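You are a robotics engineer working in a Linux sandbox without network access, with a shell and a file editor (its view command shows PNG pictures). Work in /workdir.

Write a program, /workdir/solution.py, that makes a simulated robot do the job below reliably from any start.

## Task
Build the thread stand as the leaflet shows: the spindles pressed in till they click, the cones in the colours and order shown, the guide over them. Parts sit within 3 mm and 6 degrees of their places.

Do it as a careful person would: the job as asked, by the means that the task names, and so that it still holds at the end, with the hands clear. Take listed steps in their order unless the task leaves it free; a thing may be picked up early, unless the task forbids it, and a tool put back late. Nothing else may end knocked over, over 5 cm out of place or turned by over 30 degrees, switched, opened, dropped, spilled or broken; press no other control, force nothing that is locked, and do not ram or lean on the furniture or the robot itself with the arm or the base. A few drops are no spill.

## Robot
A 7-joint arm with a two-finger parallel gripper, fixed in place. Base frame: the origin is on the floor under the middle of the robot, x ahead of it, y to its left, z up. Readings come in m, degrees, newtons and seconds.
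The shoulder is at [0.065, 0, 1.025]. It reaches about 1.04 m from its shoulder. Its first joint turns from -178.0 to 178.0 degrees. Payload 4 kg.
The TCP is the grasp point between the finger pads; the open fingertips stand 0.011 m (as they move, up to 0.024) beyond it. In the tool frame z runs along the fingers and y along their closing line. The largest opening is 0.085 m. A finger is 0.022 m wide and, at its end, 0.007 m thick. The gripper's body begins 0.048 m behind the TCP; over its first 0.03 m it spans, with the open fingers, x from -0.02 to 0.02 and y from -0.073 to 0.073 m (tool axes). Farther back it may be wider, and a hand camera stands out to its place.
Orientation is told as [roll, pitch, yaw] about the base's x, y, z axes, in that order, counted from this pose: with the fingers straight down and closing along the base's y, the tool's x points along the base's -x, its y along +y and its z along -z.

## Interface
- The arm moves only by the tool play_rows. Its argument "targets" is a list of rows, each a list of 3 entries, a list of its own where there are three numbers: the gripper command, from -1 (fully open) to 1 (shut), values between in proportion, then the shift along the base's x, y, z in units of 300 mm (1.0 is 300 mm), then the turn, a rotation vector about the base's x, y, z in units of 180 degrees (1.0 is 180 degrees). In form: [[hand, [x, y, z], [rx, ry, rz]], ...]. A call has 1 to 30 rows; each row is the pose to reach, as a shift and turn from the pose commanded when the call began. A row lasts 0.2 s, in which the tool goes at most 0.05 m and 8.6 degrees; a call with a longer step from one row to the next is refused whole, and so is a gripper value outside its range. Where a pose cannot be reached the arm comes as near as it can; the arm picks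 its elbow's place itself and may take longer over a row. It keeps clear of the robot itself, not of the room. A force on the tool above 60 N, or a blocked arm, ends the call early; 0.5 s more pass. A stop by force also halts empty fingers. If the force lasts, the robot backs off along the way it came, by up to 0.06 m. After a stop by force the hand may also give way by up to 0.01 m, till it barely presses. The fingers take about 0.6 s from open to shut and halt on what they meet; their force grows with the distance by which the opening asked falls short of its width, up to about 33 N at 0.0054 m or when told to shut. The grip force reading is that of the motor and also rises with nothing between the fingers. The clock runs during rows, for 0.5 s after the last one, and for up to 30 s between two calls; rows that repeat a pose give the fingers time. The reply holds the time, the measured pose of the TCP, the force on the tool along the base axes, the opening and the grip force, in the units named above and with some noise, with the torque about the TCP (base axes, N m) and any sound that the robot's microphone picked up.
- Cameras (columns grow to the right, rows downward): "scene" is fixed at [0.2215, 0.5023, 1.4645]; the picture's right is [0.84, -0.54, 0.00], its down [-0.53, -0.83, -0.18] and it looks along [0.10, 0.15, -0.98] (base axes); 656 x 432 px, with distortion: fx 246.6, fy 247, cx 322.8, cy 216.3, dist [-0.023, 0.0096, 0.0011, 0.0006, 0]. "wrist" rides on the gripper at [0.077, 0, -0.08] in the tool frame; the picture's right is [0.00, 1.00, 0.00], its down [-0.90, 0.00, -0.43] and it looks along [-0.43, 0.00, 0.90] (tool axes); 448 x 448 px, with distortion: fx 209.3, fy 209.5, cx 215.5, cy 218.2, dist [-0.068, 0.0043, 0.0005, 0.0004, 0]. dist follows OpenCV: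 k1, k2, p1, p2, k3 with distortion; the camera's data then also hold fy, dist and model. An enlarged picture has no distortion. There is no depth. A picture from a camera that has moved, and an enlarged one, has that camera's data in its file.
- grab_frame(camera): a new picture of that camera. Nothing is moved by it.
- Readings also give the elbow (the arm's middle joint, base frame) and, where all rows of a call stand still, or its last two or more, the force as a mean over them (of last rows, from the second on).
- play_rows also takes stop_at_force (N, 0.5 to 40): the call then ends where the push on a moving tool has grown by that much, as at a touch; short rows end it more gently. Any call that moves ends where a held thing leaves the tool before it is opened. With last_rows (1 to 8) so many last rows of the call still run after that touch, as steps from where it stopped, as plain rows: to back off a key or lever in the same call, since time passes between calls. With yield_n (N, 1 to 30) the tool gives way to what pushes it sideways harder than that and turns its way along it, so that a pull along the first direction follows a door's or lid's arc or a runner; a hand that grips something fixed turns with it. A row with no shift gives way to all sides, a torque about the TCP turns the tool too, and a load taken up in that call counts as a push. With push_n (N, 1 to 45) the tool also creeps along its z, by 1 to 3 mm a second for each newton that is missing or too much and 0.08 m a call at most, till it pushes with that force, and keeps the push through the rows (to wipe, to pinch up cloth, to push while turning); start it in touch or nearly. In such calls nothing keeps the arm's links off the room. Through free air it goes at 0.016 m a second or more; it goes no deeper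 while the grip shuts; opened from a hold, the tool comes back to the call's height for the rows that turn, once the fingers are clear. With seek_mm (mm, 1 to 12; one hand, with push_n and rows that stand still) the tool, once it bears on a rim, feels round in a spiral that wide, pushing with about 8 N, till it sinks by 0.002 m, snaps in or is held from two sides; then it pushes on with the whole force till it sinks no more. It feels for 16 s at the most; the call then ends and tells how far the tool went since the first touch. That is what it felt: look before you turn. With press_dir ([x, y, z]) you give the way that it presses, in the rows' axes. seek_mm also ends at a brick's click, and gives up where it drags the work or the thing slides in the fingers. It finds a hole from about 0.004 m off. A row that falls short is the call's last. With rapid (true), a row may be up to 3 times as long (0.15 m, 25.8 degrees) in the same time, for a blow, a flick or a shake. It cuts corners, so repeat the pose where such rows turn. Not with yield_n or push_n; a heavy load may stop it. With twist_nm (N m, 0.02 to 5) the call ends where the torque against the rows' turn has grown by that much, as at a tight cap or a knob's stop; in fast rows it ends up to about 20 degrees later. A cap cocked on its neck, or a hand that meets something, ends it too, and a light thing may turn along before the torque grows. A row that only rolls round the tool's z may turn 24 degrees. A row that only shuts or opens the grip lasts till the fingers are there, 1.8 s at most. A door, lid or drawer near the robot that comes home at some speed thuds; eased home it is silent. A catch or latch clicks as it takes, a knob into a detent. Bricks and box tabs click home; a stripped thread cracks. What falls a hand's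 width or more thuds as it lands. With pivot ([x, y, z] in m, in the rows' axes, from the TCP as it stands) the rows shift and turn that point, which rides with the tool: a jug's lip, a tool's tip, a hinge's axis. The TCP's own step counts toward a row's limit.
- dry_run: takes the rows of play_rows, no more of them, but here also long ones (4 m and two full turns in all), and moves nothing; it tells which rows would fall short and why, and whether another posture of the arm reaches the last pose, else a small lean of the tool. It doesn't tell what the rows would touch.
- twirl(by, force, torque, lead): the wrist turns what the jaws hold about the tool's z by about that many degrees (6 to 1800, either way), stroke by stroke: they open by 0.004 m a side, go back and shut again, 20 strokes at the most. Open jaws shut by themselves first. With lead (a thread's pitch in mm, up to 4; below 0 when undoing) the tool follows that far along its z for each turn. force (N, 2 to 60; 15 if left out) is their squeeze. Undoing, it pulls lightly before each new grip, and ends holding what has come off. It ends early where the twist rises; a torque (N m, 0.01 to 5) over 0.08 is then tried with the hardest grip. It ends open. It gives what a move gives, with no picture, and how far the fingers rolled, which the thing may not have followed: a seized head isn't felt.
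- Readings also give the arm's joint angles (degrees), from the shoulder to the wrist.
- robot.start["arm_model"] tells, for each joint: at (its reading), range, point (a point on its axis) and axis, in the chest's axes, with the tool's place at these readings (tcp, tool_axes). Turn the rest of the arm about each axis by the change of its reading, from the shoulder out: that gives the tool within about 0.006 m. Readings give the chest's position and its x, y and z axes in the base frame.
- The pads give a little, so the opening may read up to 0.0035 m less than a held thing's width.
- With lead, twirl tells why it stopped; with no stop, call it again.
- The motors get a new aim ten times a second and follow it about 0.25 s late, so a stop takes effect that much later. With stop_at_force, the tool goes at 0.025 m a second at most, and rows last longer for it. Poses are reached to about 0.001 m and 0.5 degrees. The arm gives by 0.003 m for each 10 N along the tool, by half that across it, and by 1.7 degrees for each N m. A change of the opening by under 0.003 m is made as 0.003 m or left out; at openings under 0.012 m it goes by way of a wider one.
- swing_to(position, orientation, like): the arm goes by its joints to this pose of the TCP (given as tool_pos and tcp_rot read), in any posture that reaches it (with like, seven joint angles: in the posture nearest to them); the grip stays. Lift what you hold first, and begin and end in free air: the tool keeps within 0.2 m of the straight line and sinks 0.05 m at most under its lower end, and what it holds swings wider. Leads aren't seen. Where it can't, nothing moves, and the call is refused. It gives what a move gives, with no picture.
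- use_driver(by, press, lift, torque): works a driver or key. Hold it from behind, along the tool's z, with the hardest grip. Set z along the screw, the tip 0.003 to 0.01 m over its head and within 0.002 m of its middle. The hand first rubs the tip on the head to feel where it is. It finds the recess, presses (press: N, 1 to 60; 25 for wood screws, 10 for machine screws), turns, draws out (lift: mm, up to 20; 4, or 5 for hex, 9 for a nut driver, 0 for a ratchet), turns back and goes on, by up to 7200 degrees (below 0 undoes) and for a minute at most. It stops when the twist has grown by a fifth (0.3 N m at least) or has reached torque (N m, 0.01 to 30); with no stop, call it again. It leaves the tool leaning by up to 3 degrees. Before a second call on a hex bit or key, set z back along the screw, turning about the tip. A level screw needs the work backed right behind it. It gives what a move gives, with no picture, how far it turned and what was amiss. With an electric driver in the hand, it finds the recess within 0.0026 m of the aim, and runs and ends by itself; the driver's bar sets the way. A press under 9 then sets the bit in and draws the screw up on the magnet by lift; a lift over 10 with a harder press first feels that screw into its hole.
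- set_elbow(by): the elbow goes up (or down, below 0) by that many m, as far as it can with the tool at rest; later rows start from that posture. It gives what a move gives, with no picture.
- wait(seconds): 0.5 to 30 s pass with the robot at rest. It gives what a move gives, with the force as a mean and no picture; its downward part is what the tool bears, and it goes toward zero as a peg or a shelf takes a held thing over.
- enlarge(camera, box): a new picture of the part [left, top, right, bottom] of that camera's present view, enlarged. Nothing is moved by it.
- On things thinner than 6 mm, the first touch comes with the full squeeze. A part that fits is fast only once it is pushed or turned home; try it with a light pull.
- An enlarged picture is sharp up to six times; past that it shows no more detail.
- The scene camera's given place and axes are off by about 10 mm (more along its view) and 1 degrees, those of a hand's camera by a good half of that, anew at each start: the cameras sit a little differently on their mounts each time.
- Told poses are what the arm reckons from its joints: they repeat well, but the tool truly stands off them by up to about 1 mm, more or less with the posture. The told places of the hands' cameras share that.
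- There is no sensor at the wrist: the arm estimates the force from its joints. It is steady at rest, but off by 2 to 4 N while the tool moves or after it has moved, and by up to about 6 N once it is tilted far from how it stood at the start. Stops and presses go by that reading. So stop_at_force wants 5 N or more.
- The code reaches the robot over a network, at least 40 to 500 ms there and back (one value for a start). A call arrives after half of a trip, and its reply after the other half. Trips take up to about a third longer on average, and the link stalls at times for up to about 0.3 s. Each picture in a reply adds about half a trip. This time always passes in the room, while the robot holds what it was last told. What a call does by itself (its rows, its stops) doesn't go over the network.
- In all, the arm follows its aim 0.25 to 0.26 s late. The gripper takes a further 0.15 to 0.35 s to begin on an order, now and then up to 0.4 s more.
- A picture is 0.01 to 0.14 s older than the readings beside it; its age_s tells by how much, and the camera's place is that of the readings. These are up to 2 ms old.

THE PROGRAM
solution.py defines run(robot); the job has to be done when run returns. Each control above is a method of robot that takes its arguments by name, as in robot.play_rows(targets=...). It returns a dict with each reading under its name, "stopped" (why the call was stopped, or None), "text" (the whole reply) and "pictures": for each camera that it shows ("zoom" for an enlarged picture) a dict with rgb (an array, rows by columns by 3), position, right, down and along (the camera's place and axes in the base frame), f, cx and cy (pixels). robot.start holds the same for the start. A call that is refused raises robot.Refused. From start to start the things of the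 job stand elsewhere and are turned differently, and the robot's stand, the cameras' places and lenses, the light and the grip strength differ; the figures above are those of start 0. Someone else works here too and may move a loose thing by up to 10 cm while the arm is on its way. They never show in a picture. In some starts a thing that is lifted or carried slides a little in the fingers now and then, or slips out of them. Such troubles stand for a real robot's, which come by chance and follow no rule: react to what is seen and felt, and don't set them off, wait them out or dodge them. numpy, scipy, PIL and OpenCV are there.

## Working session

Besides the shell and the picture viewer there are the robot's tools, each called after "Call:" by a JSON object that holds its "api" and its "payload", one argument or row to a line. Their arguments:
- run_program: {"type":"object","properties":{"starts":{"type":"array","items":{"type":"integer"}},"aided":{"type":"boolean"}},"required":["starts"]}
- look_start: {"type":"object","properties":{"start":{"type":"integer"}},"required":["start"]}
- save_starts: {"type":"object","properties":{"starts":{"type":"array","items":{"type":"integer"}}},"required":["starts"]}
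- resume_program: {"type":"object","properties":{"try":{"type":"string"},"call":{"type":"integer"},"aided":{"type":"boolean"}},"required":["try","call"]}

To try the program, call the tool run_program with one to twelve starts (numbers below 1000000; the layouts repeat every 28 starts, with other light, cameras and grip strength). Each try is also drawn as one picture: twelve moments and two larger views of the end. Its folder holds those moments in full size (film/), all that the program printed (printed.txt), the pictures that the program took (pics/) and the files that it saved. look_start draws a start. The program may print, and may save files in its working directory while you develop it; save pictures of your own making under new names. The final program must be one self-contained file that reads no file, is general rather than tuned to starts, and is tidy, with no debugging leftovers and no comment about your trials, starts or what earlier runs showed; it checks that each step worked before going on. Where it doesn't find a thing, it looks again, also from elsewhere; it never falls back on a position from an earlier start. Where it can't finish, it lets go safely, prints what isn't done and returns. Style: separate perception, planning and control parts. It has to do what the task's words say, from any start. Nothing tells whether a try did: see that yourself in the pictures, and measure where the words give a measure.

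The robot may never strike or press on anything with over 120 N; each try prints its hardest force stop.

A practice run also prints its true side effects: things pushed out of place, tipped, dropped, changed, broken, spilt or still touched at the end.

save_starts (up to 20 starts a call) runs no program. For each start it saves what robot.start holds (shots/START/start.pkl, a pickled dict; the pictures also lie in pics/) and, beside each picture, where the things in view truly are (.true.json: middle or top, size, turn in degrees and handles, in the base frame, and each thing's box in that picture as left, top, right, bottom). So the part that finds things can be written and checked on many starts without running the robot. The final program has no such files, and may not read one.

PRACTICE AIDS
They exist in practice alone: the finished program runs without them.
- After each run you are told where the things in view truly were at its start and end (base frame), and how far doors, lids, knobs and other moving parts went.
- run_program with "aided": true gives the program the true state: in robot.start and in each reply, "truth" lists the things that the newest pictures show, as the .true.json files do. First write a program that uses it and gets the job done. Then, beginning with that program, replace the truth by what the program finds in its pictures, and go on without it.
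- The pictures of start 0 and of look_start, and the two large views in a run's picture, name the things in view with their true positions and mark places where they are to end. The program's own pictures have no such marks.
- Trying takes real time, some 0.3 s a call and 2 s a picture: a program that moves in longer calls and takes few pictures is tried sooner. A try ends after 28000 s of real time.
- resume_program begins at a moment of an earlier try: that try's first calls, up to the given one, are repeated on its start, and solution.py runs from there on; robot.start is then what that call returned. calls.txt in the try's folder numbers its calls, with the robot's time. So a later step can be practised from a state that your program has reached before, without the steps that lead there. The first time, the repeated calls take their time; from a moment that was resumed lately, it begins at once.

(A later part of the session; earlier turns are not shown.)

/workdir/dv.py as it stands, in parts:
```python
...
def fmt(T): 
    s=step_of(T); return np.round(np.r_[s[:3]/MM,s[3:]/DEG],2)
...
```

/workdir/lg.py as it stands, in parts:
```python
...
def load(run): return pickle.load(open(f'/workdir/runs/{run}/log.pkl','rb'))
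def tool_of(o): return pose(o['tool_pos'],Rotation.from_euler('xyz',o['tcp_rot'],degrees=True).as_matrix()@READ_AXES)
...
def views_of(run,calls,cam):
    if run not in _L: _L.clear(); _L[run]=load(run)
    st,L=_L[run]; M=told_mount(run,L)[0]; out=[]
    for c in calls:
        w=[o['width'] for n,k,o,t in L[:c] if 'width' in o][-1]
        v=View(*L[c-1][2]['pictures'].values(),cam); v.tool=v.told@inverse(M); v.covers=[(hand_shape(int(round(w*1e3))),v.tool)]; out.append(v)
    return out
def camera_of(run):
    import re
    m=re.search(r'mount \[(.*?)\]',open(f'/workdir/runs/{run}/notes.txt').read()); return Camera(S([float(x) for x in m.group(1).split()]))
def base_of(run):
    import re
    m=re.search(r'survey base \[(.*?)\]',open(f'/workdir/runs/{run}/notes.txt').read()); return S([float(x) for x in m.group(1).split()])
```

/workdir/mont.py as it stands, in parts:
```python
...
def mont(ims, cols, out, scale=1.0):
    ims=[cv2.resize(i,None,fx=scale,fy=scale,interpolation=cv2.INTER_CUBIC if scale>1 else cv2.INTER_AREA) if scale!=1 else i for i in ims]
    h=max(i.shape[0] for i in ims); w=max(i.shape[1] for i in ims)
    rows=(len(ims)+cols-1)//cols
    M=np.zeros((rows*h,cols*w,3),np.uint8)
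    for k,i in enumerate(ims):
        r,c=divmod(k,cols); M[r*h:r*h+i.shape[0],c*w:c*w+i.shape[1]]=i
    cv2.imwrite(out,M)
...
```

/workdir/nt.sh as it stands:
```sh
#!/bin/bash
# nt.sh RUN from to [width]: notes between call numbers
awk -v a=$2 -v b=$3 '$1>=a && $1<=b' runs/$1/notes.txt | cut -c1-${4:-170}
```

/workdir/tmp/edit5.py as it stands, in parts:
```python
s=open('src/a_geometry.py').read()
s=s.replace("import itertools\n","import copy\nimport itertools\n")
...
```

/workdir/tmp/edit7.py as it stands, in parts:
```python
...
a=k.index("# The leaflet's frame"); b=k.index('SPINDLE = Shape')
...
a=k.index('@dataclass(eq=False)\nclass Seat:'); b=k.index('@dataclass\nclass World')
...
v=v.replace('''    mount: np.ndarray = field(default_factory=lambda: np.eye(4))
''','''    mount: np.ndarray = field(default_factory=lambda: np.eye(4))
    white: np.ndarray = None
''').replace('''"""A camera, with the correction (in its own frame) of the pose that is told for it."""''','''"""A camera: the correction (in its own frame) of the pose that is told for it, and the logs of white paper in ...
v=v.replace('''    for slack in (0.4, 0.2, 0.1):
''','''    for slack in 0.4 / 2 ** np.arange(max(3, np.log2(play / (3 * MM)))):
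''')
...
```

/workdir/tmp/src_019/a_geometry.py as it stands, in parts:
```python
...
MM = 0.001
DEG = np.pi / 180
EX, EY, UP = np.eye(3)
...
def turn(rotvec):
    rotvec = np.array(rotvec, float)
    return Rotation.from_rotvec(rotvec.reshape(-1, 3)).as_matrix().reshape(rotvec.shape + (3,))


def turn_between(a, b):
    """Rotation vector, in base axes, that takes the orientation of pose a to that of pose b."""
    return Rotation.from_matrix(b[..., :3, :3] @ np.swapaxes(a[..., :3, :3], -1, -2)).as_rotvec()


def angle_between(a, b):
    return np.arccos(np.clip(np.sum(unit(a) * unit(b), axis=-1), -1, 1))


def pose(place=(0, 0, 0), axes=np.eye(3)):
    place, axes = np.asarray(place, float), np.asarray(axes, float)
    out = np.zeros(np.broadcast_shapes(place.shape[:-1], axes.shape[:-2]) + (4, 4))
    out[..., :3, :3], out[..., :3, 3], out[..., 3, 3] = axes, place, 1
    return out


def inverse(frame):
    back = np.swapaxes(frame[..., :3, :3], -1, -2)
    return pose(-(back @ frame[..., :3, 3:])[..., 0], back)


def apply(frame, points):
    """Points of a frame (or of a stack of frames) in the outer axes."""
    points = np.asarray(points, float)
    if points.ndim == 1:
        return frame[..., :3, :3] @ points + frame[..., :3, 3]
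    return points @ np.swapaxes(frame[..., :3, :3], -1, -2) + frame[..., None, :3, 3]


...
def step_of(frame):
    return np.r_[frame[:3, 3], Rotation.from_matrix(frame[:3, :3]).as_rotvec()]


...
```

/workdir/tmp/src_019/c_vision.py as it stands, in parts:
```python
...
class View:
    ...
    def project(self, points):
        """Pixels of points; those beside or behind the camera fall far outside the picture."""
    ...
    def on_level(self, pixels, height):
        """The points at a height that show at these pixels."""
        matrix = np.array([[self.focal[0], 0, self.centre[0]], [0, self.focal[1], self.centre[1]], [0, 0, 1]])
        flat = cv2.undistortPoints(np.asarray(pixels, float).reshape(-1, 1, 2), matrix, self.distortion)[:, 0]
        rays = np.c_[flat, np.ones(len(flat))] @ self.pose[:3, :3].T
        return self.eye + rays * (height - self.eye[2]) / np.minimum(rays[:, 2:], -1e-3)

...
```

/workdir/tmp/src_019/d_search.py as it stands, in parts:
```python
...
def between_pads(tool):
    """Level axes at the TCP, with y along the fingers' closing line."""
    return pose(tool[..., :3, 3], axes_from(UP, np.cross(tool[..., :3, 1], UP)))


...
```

View /workdir/tmp/y1.png

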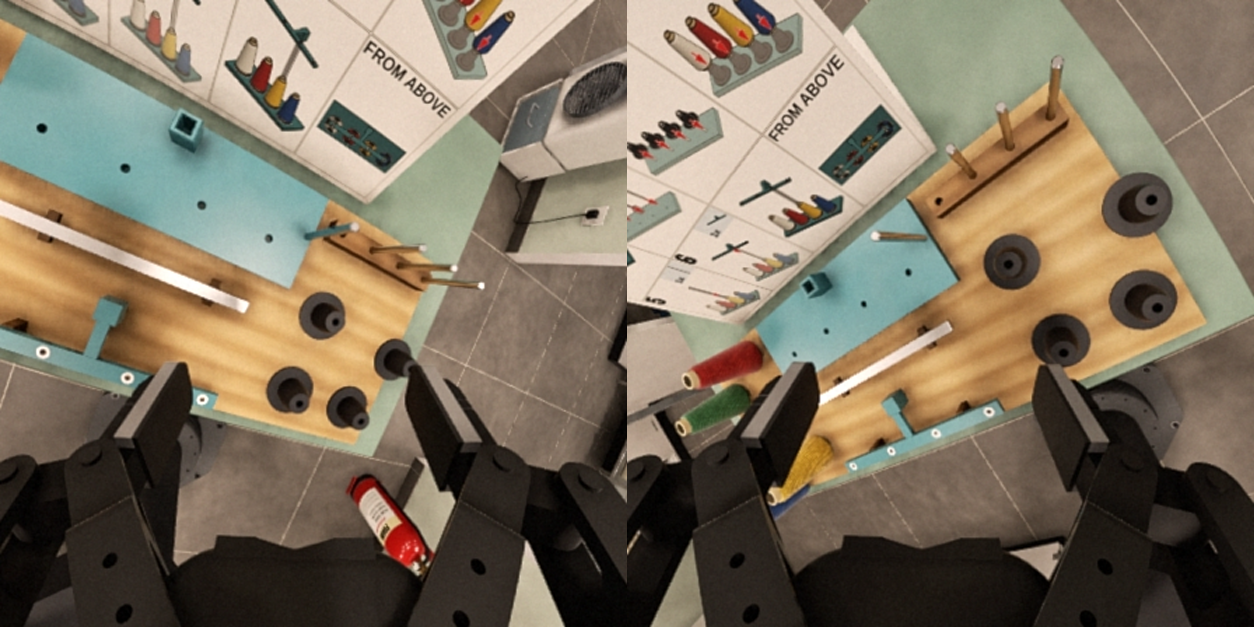

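```bash
cd /workdir && for r in runs/01[2-9]_start*; do n=$(grep -c "slipped" $r/printed.txt); m=$(grep -c "where it was$" $r/printed.txt); echo -n "${r:5}:$n/$m "; done; echo; ./nt.sh 019_start27 46 84 150 | grep -v "track_base\|vanished"; ./nt.sh 019_start27 184 198 150;  ./nt.sh 019_start27 308 345 190 | grep -v "track_base\|vanished"
```

```text
012_start0:0/0 012_start18:0/0 012_start22:0/0 012_start6:0/0 013_start1:0/0 013_start10:0/0 013_start11:0/0 013_start14:0/0 013_start2:0/0 013_start27:0/0 013_start3:0/0 013_start4:0/0 013_start5:0/0 013_start7:0/0 013_start8:0/0 013_start9:0/0 014_start5:0/0 014_start7:0/0 015_start1:0/0 015_start3:0/0 016_start0:0/0 016_start1:0/1 016_start14:0/0 016_start6:0/0 017_start3:0/0 018_start0:1/0 018_start14:0/0 018_start27:0/0 018_start6:0/0 019_start0:1/0 019_start1:2/0 019_start2:1/3 019_start27:0/0 
  47   locate_in_hand spindle 0.72 d[0.0 0.1 0.1 -0.5 -0.1 -0.0]
  47 measure_load 0.9 w8.1
  52   locate_in_hand spindle 0.73 d[0.0 0.1 0.1 -0.5 -0.1 -0.0]
  52 measure_load 0.1 w8.1
  54 lower off [0.2 0.7 12.2 0.1 -0.0 0.1] F [ 1.2 -0.1  1.8]  stopped in row 7: th
  55 insert SETBACK the steel spindle didn't find its way in
  55 deliver SETBACK the steel spindle didn't find its way in
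  59   locate_in_hand spindle 0.71 d[-0.0 0.1 -0.4 -0.4 -0.5 -0.0]
  59 measure_load 0.9 w8.1
  64   locate_in_hand spindle 0.65 d[-0.0 0.1 -0.3 -0.5 -0.5 -0.0]
  64 measure_load 0.1 w8.1
  66 lower off [-0.4 0.3 12.2 -0.1 -0.1 -0.1] F [1.3 1.8 1.3]  stopped in row 7: th
  68 lower off [-0.5 -0.0 12.8 -0.1 -0.1 -0.1] F [-0.8  0.9  3. ]  stopped in row 7: th
  70 lower off [-0.2 0.1 12.7 -0.1 -0.1 -0.1] F [-1.1  1.9  0.6]  stopped in row 7: th
  72 lower off [-0.3 0.1 13.1 -0.1 -0.2 -0.1] F [0.2 0.4 2.5]  stopped in row 7: th
  74 lower off [-0.5 0.1 13.1 0.0 -0.1 -0.1] F [-0.8  1.7  1.3]  stopped in row 7: th
  76 lower off [-0.3 0.5 13.1 -0.1 -0.2 -0.1] F [1.  2.9 0.8]  stopped in row 7: th
  78 lower off [0.1 0.1 12.9 -0.1 -0.2 -0.1] F [-0.4 -1.1  3.8]  stopped in row 7: th
  79 insert SETBACK the steel spindle didn't find its way in
  79 deliver SETBACK the steel spindle didn't find its way in
  83   locate_in_hand spindle 0.67 d[-0.0 0.0 -1.8 -0.4 -2.8 -0.0]
  83 measure_load 4.6 w8.1
 186   locate_gripped cone holder 0.84 d[0.1 1.6 0.1 -0.1 0.6 -0.4]
 187 take width 31.9
 190   locate_in_hand cone holder 0.87 d[-0.0 0.1 1.3 -0.1 -0.4 -0.0]
 190 measure_load 1.4 w31.9
 190   track_base base 0.85 d[0.8 0.6 0.1 0.0 -0.0 -0.0]
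 192 deliver SETBACK there is no free way for the arm
 196   locate_in_hand cone holder 0.84 d[-0.0 0.2 0.8 -0.1 -0.3 -0.1]
 196 measure_load 0.5 w31.9
 196   track_base base 0.92 d[0.7 -0.0 1.0 -0.0 0.0 0.0]
 198 lower off [0.5 -0.4 -0.3 0.0 0.1 -0.1] F [-0.3  2.2  4.3]  stopped in row 8: th
 308   locate_seated cone 0.96 d[-0.4 2.6 1.6 1.5 0.3 0.0]
 308   locate_seated cone 0.96 d[-0.0 -0.4 0.0 0.1 0.1 0.0]
 308   sits yellow cone [-0.0 -0.4 0.0 0.1 0.1 0.0] True
 308 deliver done
 308 plan red cone c12.1 o25 take[-271.2 107.0 24.0 -121.3 -96.0 -9.7] leave[210.7 -161.0 34.1 -177.0 0.2 -32.8] PARK
 311   relocate cone 0.73 d[0.6 0.2 -0.1 -1.0 1.1 -0.2]
 315   locate_gripped cone 0.79 d[-1.8 0.9 -0.1 0.3 0.9 2.1]
 316 take width 52.9
 317 WATCH
 319   locate_in_hand cone 0.82 d[-0.1 -0.1 -1.3 -0.1 0.7 0.1]
 319 measure_load 1.6 w52.9
 320 WATCH
 322   locate_in_hand cone 0.81 d[-0.0 -0.1 -1.3 -0.1 0.6 0.1]
 322 measure_load 0.1 w52.9
 326   locate_in_hand cone 0.78 d[-0.0 0.3 -0.9 0.1 0.6 -0.3]
 326 measure_load 1.1 w52.9
 328 lower off [-0.0 0.2 0.4 -0.3 -0.2 -0.1] F [0.7 0.3 1.5]  stopped in row 8: th
 331   relocate cone 0.70 d[2.6 1.6 -0.1 0.7 0.7 -1.1]
 331 deliver done
 331 plan red cone c2.2 o20 take[279.8 -158.7 26.4 -163.1 2.1 75.5] leave[-36.8 -23.3 109.8 -98.8 -98.8 -44.0] 
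 334   relocate cone 0.87 d[-1.0 -0.8 -1.3 0.0 -0.1 1.0]
 338   locate_gripped cone 0.86 d[-0.2 1.0 0.3 0.3 0.1 0.2]
 339 take width 42.0
 339 deliver SETBACK the robot refused a move (row 17 steps farther than a row can; nothing moved)
 340 deliver SETBACK the robot refused a move (row 17 steps farther than a row can; nothing moved)
 345   locate_in_hand cone 0.95 d[0.3 -0.0 0.3 -0.0 0.4 -0.0]
 345 measure_load 0.6 w42.0
```

```bash
cd /workdir && ./nt.sh 019_start27 35 54 150; ./nt.sh 019_start27 83 92 150; cat > tmp/y2.py <<'EOF'
from lg import *
run=sys.argv[1]; st,L=load(run); base=base_of(run)
for i in range(int(sys.argv[2]),int(sys.argv[3])):
    n,k,o,t=L[i-1]
    if 'tool_pos' in o: T=tool_of(o)
    if n=='grab_frame' and o.get('truth'):
        tr=o['truth']; tr=tr['things'] if isinstance(tr,dict) else tr
        sp=[t for t in tr if t['name']=='spindle']; s=min(sp,key=lambda t:np.linalg.norm(np.array(t['centre'])-T[:3,3]))
        print(i,'tool',(apply(inverse(base),T[:3,3])/MM).round(1),'lean %.0f'%(angle_between(T[:3,2],-UP)/DEG),'in pads',(apply(inverse(between_pads(T)),s['centre'])/MM).round(1),s['tilt'],s['yaw'])
EOF
./py tmp/y2.py 019_start27 36 100
```

```text
  36 deliver done
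  36 plan steel spindle c0.1 o20 take[273.2 24.1 109.6 -62.4 -150.7 -9.9] leave[-34.3 -17.7 114.9 -62.4 -150.7 -9.9] 
  39   relocate spindle 0.67 d[0.1 0.3 0.4 1.1 0.5 0.0]
  39   vanished spindle 0.42 d[-0.3 -0.2 0.0 0.0 0.2 -0.0]
  43   locate_gripped spindle 0.54 d[1.3 1.2 0.0 0.2 0.0 -0.2]
  44 take width 8.1
  47   locate_in_hand spindle 0.72 d[0.0 0.1 0.1 -0.5 -0.1 -0.0]
  47 measure_load 0.9 w8.1
  47   track_base base 0.86 d[-0.1 -0.6 -0.0 0.0 -0.0 -0.0]
  52   locate_in_hand spindle 0.73 d[0.0 0.1 0.1 -0.5 -0.1 -0.0]
  52 measure_load 0.1 w8.1
  52   track_base base 0.87 d[-0.1 0.4 0.2 -0.0 0.0 0.1]
  54 lower off [0.2 0.7 12.2 0.1 -0.0 0.1] F [ 1.2 -0.1  1.8]  stopped in row 7: th
  83   locate_in_hand spindle 0.67 d[-0.0 0.0 -1.8 -0.4 -2.8 -0.0]
  83 measure_load 4.6 w8.1
  83   track_base base 0.89 d[-0.1 -0.6 0.2 0.0 0.1 -0.0]
  88   locate_in_hand spindle 0.66 d[-0.1 0.0 0.3 -0.0 -0.1 0.0]
  88 measure_load 0.3 w8.1
  88   track_base base 0.91 d[-0.3 -0.1 0.1 0.0 -0.0 0.0]
  90   heard snap F [-3.1, -1.3, 0.1]
  90 lower off [-0.7 -0.2 -1.8 -0.1 0.1 -0.2] F [-3.1 -1.3  0.1] CLICK stopped in row 8: th
  90 insert off [-0.7 -0.2 -1.8 -0.1 0.1 -0.2] F [-3.1 -1.3  0.1] CLICK
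38 tool [288.8   8.8 175.6] lean 18 in pads [ -25.7   -0.9 -120.8] 0 -45.0
42 tool [272.6  24.4 109.9] lean 18 in pads [ -3.2  -0.5 -55.1] 0 -45.0
46 tool [-35.9 -18.3 171.8] lean 18 in pads [ -3.3  -0.2 -55. ] 0 -45.0
52 tool [-49.2 -33.2 141.3] lean 18 in pads [ -3.4  -0.2 -55.5] 0 -45.0
58 tool [-38.9 -18.1 172.6] lean 18 in pads [ -3.4   0.6 -54.8] 1 -93.0
64 tool [-59.5 -19.8 141.1] lean 19 in pads [ -3.7   0.  -54.3] 0 -93.0
82 tool [-40.  -17.  171.9] lean 18 in pads [ -1.8  -0.5 -54.1] 3 -139.0
88 tool [-55.2  -4.5 143.1] lean 21 in pads [ -4.7   0.1 -54.3] 0 -139.0
92 tool [-58.4 -35.2 181. ] lean 21 in pads [ -28.7    0.8 -121.2] 0 -140.0
95 tool [245.5   9.3 175.6] lean 18 in pads [ -24.7   -0.6 -120.8] 0 -45.0
99 tool [230.3  25.  110. ] lean 18 in pads [ -2.9   0.  -55.2] 1 -45.0
```

```bash
cd /workdir && grep -l "seek_mm" runs/*/solution.py runs/*/calls.txt 2>/dev/null | head; ./py lg.py 019_start27 53 57 60; ./py lg.py 019_start27 65 70 60;  for r in runs/01[5-9]_start*; do echo -n "${r:5}: "; grep " lower off" $r/notes.txt | sed 's/.*off \[\([^]]*\)\].*/\1/' | awk '$3>4{printf "%s ", $3}'; echo; done; ./nt.sh 019_start1 130 146 150
```

```text
runs/015_start1/solution.py
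runs/015_start3/solution.py
53 play_ t120.3 r385 3 [20.   1.6 -7.7]  p [285.1 547.5 883.9] e [ 0.1  0.7 -0.6] [-0.2  0.   0. ] F [-0.  2.  2.] w8.1  
54 play_ t122.6 r393 8 [ -0.2  -0.4 -35. ] {'stop_at_force': 7} p [285.  547.8 877.1] e [ 0.2  1.4 27.6] [-0.3  0.   0.1] F [ 1. -0.  2.] w8.1  stopped in row 7: the force on the tool changed by as much a
55 play_ t124.0 r399 3 [ 0.  0. 19.]  p [283.9 547.  895.5] e [-1.1 -0.8 -0.6] [ 0.1  0.  -0.1] F [3. 2. 0.] w8.1  
56 wait t125.8 r405 0  {'seconds': 1} p [283.9 547.1 895.3] e [-1.1 -0.7 -0.8] [ 0.1  0.  -0. ] F [2. 2. 0.] w8.1  
57 play_ t128.8 r415 11 [-1.1  2.1 26.9]  p [283.2 549.  922.8] e [-0.7 -0.9 -0.2] [-0.1 -0.1 -0.2] F [2. 2. 2.] w8.1  
65 play_ t136.8 r446 3 [ 15.3 -13.3  -8. ]  p [282.9 548.5 884.1] e [-0.3 -0.9  0.1] [-0.1 -0.1 -0.3] F [2. 1. 1.] w8.1  
66 play_ t139.2 r456 8 [ -0.4   0.2 -35.1] {'stop_at_force': 7} p [282.4 548.9 876.9] e [-0.4 -0.6 28. ] [-0.2 -0.  -0.2] F [1. 2. 1.] w8.1  stopped in row 7: the force on the tool changed by as much a
67 play_ t140.6 r461 3 [ 0.  0. 19.]  p [282.8 548.9 895.7] e [ 0.4  0.  -0.2] [ 0.1 -0.  -0.1] F [0. 1. 0.] w8.1  
68 play_ t143.1 r471 8 [  1.8  -0.2 -47.2] {'stop_at_force': 7} p [284.1 548.6 877.5] e [-0.1 -0.1 28.8] [-0. -0.  0.] F [-1.  1.  3.] w8.1  stopped in row 7: the force on the tool changed by as much a
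69 play_ t144.4 r477 3 [ 0.  0. 19.]  p [284.4 548.7 897.1] e [0.3 0.1 0.6] [ 0.1 -0.1 -0.1] F [ 1.  1. -1.] w8.1  
70 play_ t147.1 r487 8 [ -1.    1.7 -48. ] {'stop_at_force': 7} p [283.5 550.3 877.4] e [ 0.4  0.  28.9] [-0. -0.  0.] F [-1.  2.  1.] w8.1  stopped in row 7: the force on the tool changed by as much a
015_start1: 17.3 18.6 4.7 4.6 4.6 4.6 
015_start3: 12.8 
016_start0: 12.8 12.4 13.6 13.5 13.5 13.7 13.3 13.5 12.1 12.3 12.5 12.4 17.4 6.0 24.5 23.9 23.7 23.4 23.5 23.1 23.0 22.9 13.2 13.0 13.0 13.8 13.6 13.6 13.6 13.6 96.1 94.0 95.6 96.1 96.2 95.7 93.8 96.1 97.5 97.3 97.2 94.8 93.2 94.1 94.5 95.5 95.3 93.6 94.5 
016_start1: 5.1 
016_start14: 15.4 
016_start6: 13.2 12.6 12.8 12.7 12.4 13.1 13.5 13.3 13.5 13.5 92.7 94.8 96.6 96.7 96.8 94.3 93.5 94.0 93.7 95.8 95.9 95.3 
017_start3: 
018_start0: 11.6 
018_start14: 
018_start27: 
018_start6: 
019_start0: 
019_start1: 96.9 
019_start2: 
019_start27: 12.2 12.2 12.8 12.7 13.1 13.1 13.1 12.9 
 132   locate_in_hand cone holder 0.73 d[0.0 -0.5 -0.9 0.1 1.4 0.1]
 132 measure_load 1.7 w32.8
 132   track_base base 0.84 d[0.1 0.1 -0.3 0.0 -0.0 -0.0]
 137   locate_in_hand cone holder 0.70 d[0.1 -0.6 -1.0 0.0 1.8 0.1]
 137 measure_load 0.5 w32.8
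 137   locate_mouth spindle 0.75 d[0.8 0.1 0.4 0.2 0.0 0.0]
 139 lower off [-0.5 1.1 96.9 -0.0 -0.2 0.1] F [0.9 0.7 0.3]  stopped in row 7: th
 140 insert SETBACK the black cone holder didn't find its way in
 140 deliver SETBACK the black cone holder didn't find its way in
 144   locate_in_hand cone holder 0.57 d[-0.1 -0.8 -0.7 0.2 0.9 0.2]
 144   locate_in_hand cone holder 0.70 d[-0.4 -1.3 -0.4 -3.2 2.1 0.2]
 144 measure_load 3.5 w32.3
 144   track_base base 0.79 d[-0.3 0.3 -0.6 -0.0 0.0 0.0]
```

```bash
cd /workdir && grep -n "seek_mm" -B14 -A8 runs/015_start1/solution.py | cut -c1-150 | head -60; cat > tmp/y3.py <<'EOF'
from lg import *
for run in ('015_start1','015_start3'):
    st,L=load(run)
    for i,(n,k,o,t) in enumerate(L,1):
        if 'seek_mm' in k:
            p=L[i-2][2]; print(run,i,{a:b for a,b in k.items() if a!='targets'},'dt %.1f'%(o['time_s']-p['time_s']),((np.array(o['tool_pos'])-p['tool_pos'])*1e3).round(1),o['wrist_force'],o.get('heard'),o['stopped'],'|',[l for l in o['text'].split('\n') if 'felt' in l or 'spiral' in l or 'sank' in l or 'touch' in l])
EOF
./py tmp/y3.py | cut -c1-420
```

```text
1549-            self.seek()
1550-        for _ in range(3):
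1551-            if 3 * MM < self.height_over(tool) <= entry - 5 * MM:
1552-                self.lower(tool, entry)
1553-        if self.height_over(tool) <= entry - 5 * MM and (clicks or self.height_over(tool) > 3 * MM or PRESS_ALL):
1554-            self.press(unloaded, self.FIRM if clicks else 0.7 * self.FIRM)
1555-        if not (arm.clicked if clicks else self.height_over(tool) < 4 * MM):
1556-            rise = entry + GAP - self.height_over(tool)
1557-            arm.feel(UP, creep(rise), 4 * self.TOUCH)
1558-            raise Setback("the part didn't go home")
1559-
1560-    def seek(self):
1561-        """Feels round on a rim for the opening."""
1562-        arm = self.arm
1563:        arm.play(np.array([arm.aim] * 5), push_n=10, seek_mm=5, press_dir=[0, 0, -1])
1564-        arm.aim = arm.pose
1565-
1566-    def press(self, unloaded, limit):
1567-        """Pushes straight down, step by step, till it clicks, the force reaches the limit or the part gives too far."""
1568-        arm, start = self.arm, self.arm.pose
1569-        for _ in range(14):
1570-            missing = limit - (arm.force - unloaded)[2]
1571-            if arm.clicked or missing < 1 or self.height_over(start) < -7 * MM:
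015_start1 136 {'push_n': 10, 'seek_mm': 5, 'press_dir': [0, 0, -1]} dt 17.6 [ 5.3  2.9 -1.9] [-2.0, 3.6, 6.8] None None | ['the tool went since the first touch: [0.0046, 0.0026, -0.0018]']
015_start1 153 {'push_n': 10, 'seek_mm': 5, 'press_dir': [0, 0, -1]} dt 17.5 [-2.3 -4.4 -0.5] [1.1, 0.7, 6.5] None None | ['the tool went since the first touch: [-0.0027, -0.0047, -0.0006]']
015_start3 78 {'push_n': 10, 'seek_mm': 5, 'press_dir': [0, 0, -1]} dt 12.8 [  5.4   3.2 -12.6] [-2.5, -0.6, 0.9] None stopped in row 5: it sank and bears again, or is held from two sides; the commanded pose is now the measured one | ['the tool went since the first touch: [0.0052, 0.0025, -0.0128]', 'stopped in row 5: it sank and bears again, or is held from two sides; the commanded pose is now the measured one']
```

```bash
cd /workdir && cat > tmp/y4.py <<'EOF'
from lg import *
for run in sys.argv[1:]:
    st,L=load(run); m=[]
    for i,(n,k,o,t) in enumerate(L,1):
        if n=='play_rows':
            r=np.vstack([np.zeros(3),np.array([x[2] for x in k['targets']])*np.pi]); R=pose(axes=turn(r))
            m.append((np.linalg.norm(turn_between(R[:-1],R[1:]),axis=1).max()/DEG,np.linalg.norm(np.diff(r,axis=0),axis=1).max()/DEG))
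    print(run,np.max(m,0).round(2))
EOF
./py tmp/y4.py 019_start27 019_start0 018_start27 018_start6 018_start0 019_start1; ./nt.sh 019_start0 262 331 190 | grep -v "track_base\|vanished"
```

```text
019_start27 [8.19 8.69]
019_start0 [8.19 8.31]
018_start27 [8.13 8.74]
018_start6 [8.06 8.06]
018_start0 [7.9 7.9]
019_start1 [8.42 8.43]
 262   locate_seated cone 0.96 d[-0.5 -0.0 1.8 0.0 -0.0 -0.0]
 262   locate_seated cone 0.95 d[-0.5 -0.2 0.1 0.1 0.1 0.0]
 262   sits yellow cone [-0.5 -0.2 0.1 0.1 0.1 0.0] True
 262 deliver done
 262 plan red cone c21.6 o25 take[-263.2 115.8 30.9 -118.9 -78.1 -16.8] leave[204.0 -136.1 41.3 -172.6 -0.3 -51.0] PARK
 265   relocate cone 0.76 d[0.5 -0.4 1.1 -0.9 1.1 -1.0]
 269   locate_gripped cone 0.65 d[-2.9 -0.4 -0.0 -0.1 0.2 1.4]
 270 take width 54.4
 271 WATCH
 273   locate_in_hand cone 0.65 d[-0.1 -0.2 -0.4 -0.1 -0.0 0.1]
 273 measure_load 0.6 w54.4
 274 WATCH
 276   locate_in_hand cone 0.70 d[-0.1 -0.2 -0.6 -0.1 -0.2 0.3]
 276 measure_load 0.6 w54.0
 280   locate_in_hand cone 0.65 d[-0.4 -0.3 -4.9 -0.3 -0.7 0.9]
 280 measure_load 5.3 w53.6
 282 lower off [-0.5 0.1 -1.1 -0.3 -0.2 0.1] F [-1.7  0.2  1.6]  stopped in row 8: th
 285   relocate cone 0.68 d[3.6 4.2 1.0 0.6 0.7 -1.3]
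 285 deliver done
 285 plan red cone c2.5 o20 take[277.3 -131.2 27.3 -169.0 1.5 61.0] leave[-36.9 -24.0 108.4 -92.1 -92.1 -51.0] 
 288   relocate cone 0.88 d[1.1 -1.2 -0.6 -0.2 -0.2 -0.0]
 292   locate_gripped cone 0.73 d[-0.3 -0.5 -0.1 -0.2 0.7 0.5]
 293 take width 41.2
 297   locate_in_hand cone 0.65 d[0.0 -0.1 -17.4 -0.3 1.4 0.1]
 297 measure_load 17.9 w38.8
 300   locate_in_hand cone 0.64 d[-0.0 -0.1 0.0 -0.3 0.1 0.1]
 300 measure_load 0.7 w38.8
 305   locate_in_hand cone 0.62 d[-0.0 0.1 0.1 -0.2 -0.0 -0.0]
 305 measure_load 0.5 w38.8
 305   locate_mouth spindle 0.80 d[-0.8 -0.1 0.6 0.0 -0.1 -0.0]
 307 lower off [0.3 0.6 -9.8 -0.1 -0.1 -0.0] F [ 1.4 -2.5  2.7]  stopped in row 12: t
 307 insert off [0.3 0.6 -9.8 -0.1 -0.1 -0.0] F [ 1.4 -2.5  2.7] 
 310   locate_seated cone 0.94 d[1.5 -2.6 -0.3 -0.1 -0.1 -0.0]
 310   locate_seated cone 0.94 d[1.5 -2.6 -0.0 -0.0 -0.0 0.0]
 310   sits red cone [1.5 -2.6 -0.0 -0.0 -0.0 0.0] False
 310 deliver SETBACK the red cone doesn't sit right
 310 plan red cone c0.1 o20 take[-33.4 -19.5 113.2 -41.6 -155.0 -7.2] leave[-34.8 -17.0 113.3 -41.5 -155.0 -7.3] 
 313   relocate cone 0.96 d[-0.2 0.3 1.2 0.0 -0.1 0.0]
 317   locate_gripped cone 0.88 d[-0.4 -0.5 0.0 0.1 -0.3 1.7]
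 318 take width 39.2
 321   locate_in_hand cone 0.82 d[-0.1 -0.1 0.3 -0.1 -0.0 0.0]
 321 measure_load 0.4 w39.2
 326   locate_in_hand cone 0.83 d[0.1 -0.1 -0.7 -0.0 0.1 0.0]
 326 measure_load 1.1 w39.2
 326   locate_mouth spindle 0.86 d[1.1 0.3 0.8 -0.0 0.1 -0.0]
 328 lower off [0.8 -0.1 -0.2 0.2 -0.0 -0.1] F [-0.6 -0.7  1.8]  stopped in row 12: t
 328 insert off [0.8 -0.1 -0.2 0.2 -0.0 -0.1] F [-0.6 -0.7  1.8] 
 331   locate_seated cone 0.97 d[0.9 0.8 0.5 0.0 -0.2 0.0]
 331   locate_seated cone 0.96 d[0.8 0.8 0.0 0.0 -0.1 0.0]
 331   sits red cone [0.8 0.8 0.0 0.0 -0.1 0.0] True
 331 deliver done
```

```bash
cd /workdir && cat > tmp/y5.py <<'EOF'
from lg import *
run='019_start2'; cam=camera_of(run); base=base_of(run); st,L=load(run)
idx=[i for i,(n,k,o,t) in enumerate(L,1) if n=='grab_frame' and k['camera']=='wrist']
first=[i for i in idx if i<=14]; later=[i for i in idx if 96<i<117]
A=views_of(run,first,cam); B=views_of(run,later,cam); ims=[]
def change(v,before,z):
    grid=np.stack(np.meshgrid(*map(np.arange,v.size)),-1)
    there=before.project(v.on_level(grid,z)).reshape(grid.shape).astype(np.float32)
    old=cv2.remap(before.logs,there,None,cv2.INTER_LINEAR,borderMode=cv2.BORDER_REPLICATE)
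    old=old+cv2.GaussianBlur(v.logs-old,(0,0),10)
    k=np.ones((3,3)); ex=np.maximum(v.logs-cv2.dilate(old,k),cv2.erode(old,k)-v.logs)
    return ex.max(-1)
for j,b in zip(later,B):
    d=[np.abs(step_of(inverse(a.tool)@b.tool))@np.r_[[1e3]*3,[200]*3] for a in A]; a=A[np.argmin(d)]
    print(j,first[np.argmin(d)],fmt(inverse(a.tool)@b.tool))
    if min(d)<40:
        c=change(b,a,base[2,3]); ims+= [np.hstack([b.rgb[...,::-1].astype(np.uint8),cv2.cvtColor(np.uint8(np.clip(c/0.2,0,1)*255),cv2.COLOR_GRAY2BGR)])]
mont(ims,2,'tmp/y1.png',0.8)
EOF
./py tmp/y5.py
```

```text
98 5 [ 59.59 196.44 117.71 -15.66  -0.04  -4.6 ]
100 14 [ 101.49 -138.65   11.29   11.15    3.44  -38.38]
102 10 [ 1.29 -0.78 -0.19  0.35  0.37  0.44]
104 12 [-32.63   9.05   5.65   7.07   7.47  41.26]
106 14 [ 0.85 -1.36  1.3  -0.04 -0.54  0.23]
108 5 [  2.38  -3.51 -18.02  -0.1    0.23   0.42]
110 14 [ 27.02 112.86 -32.74  -7.93  12.71 -61.94]
112 14 [120.73 -64.7   11.62  10.57  18.73 -58.36]
114 10 [ 44.2   78.52  55.99 -18.44   4.71  40.31]
116 10 [  25.89 -106.71   12.78   -0.13    0.2    42.64]
```

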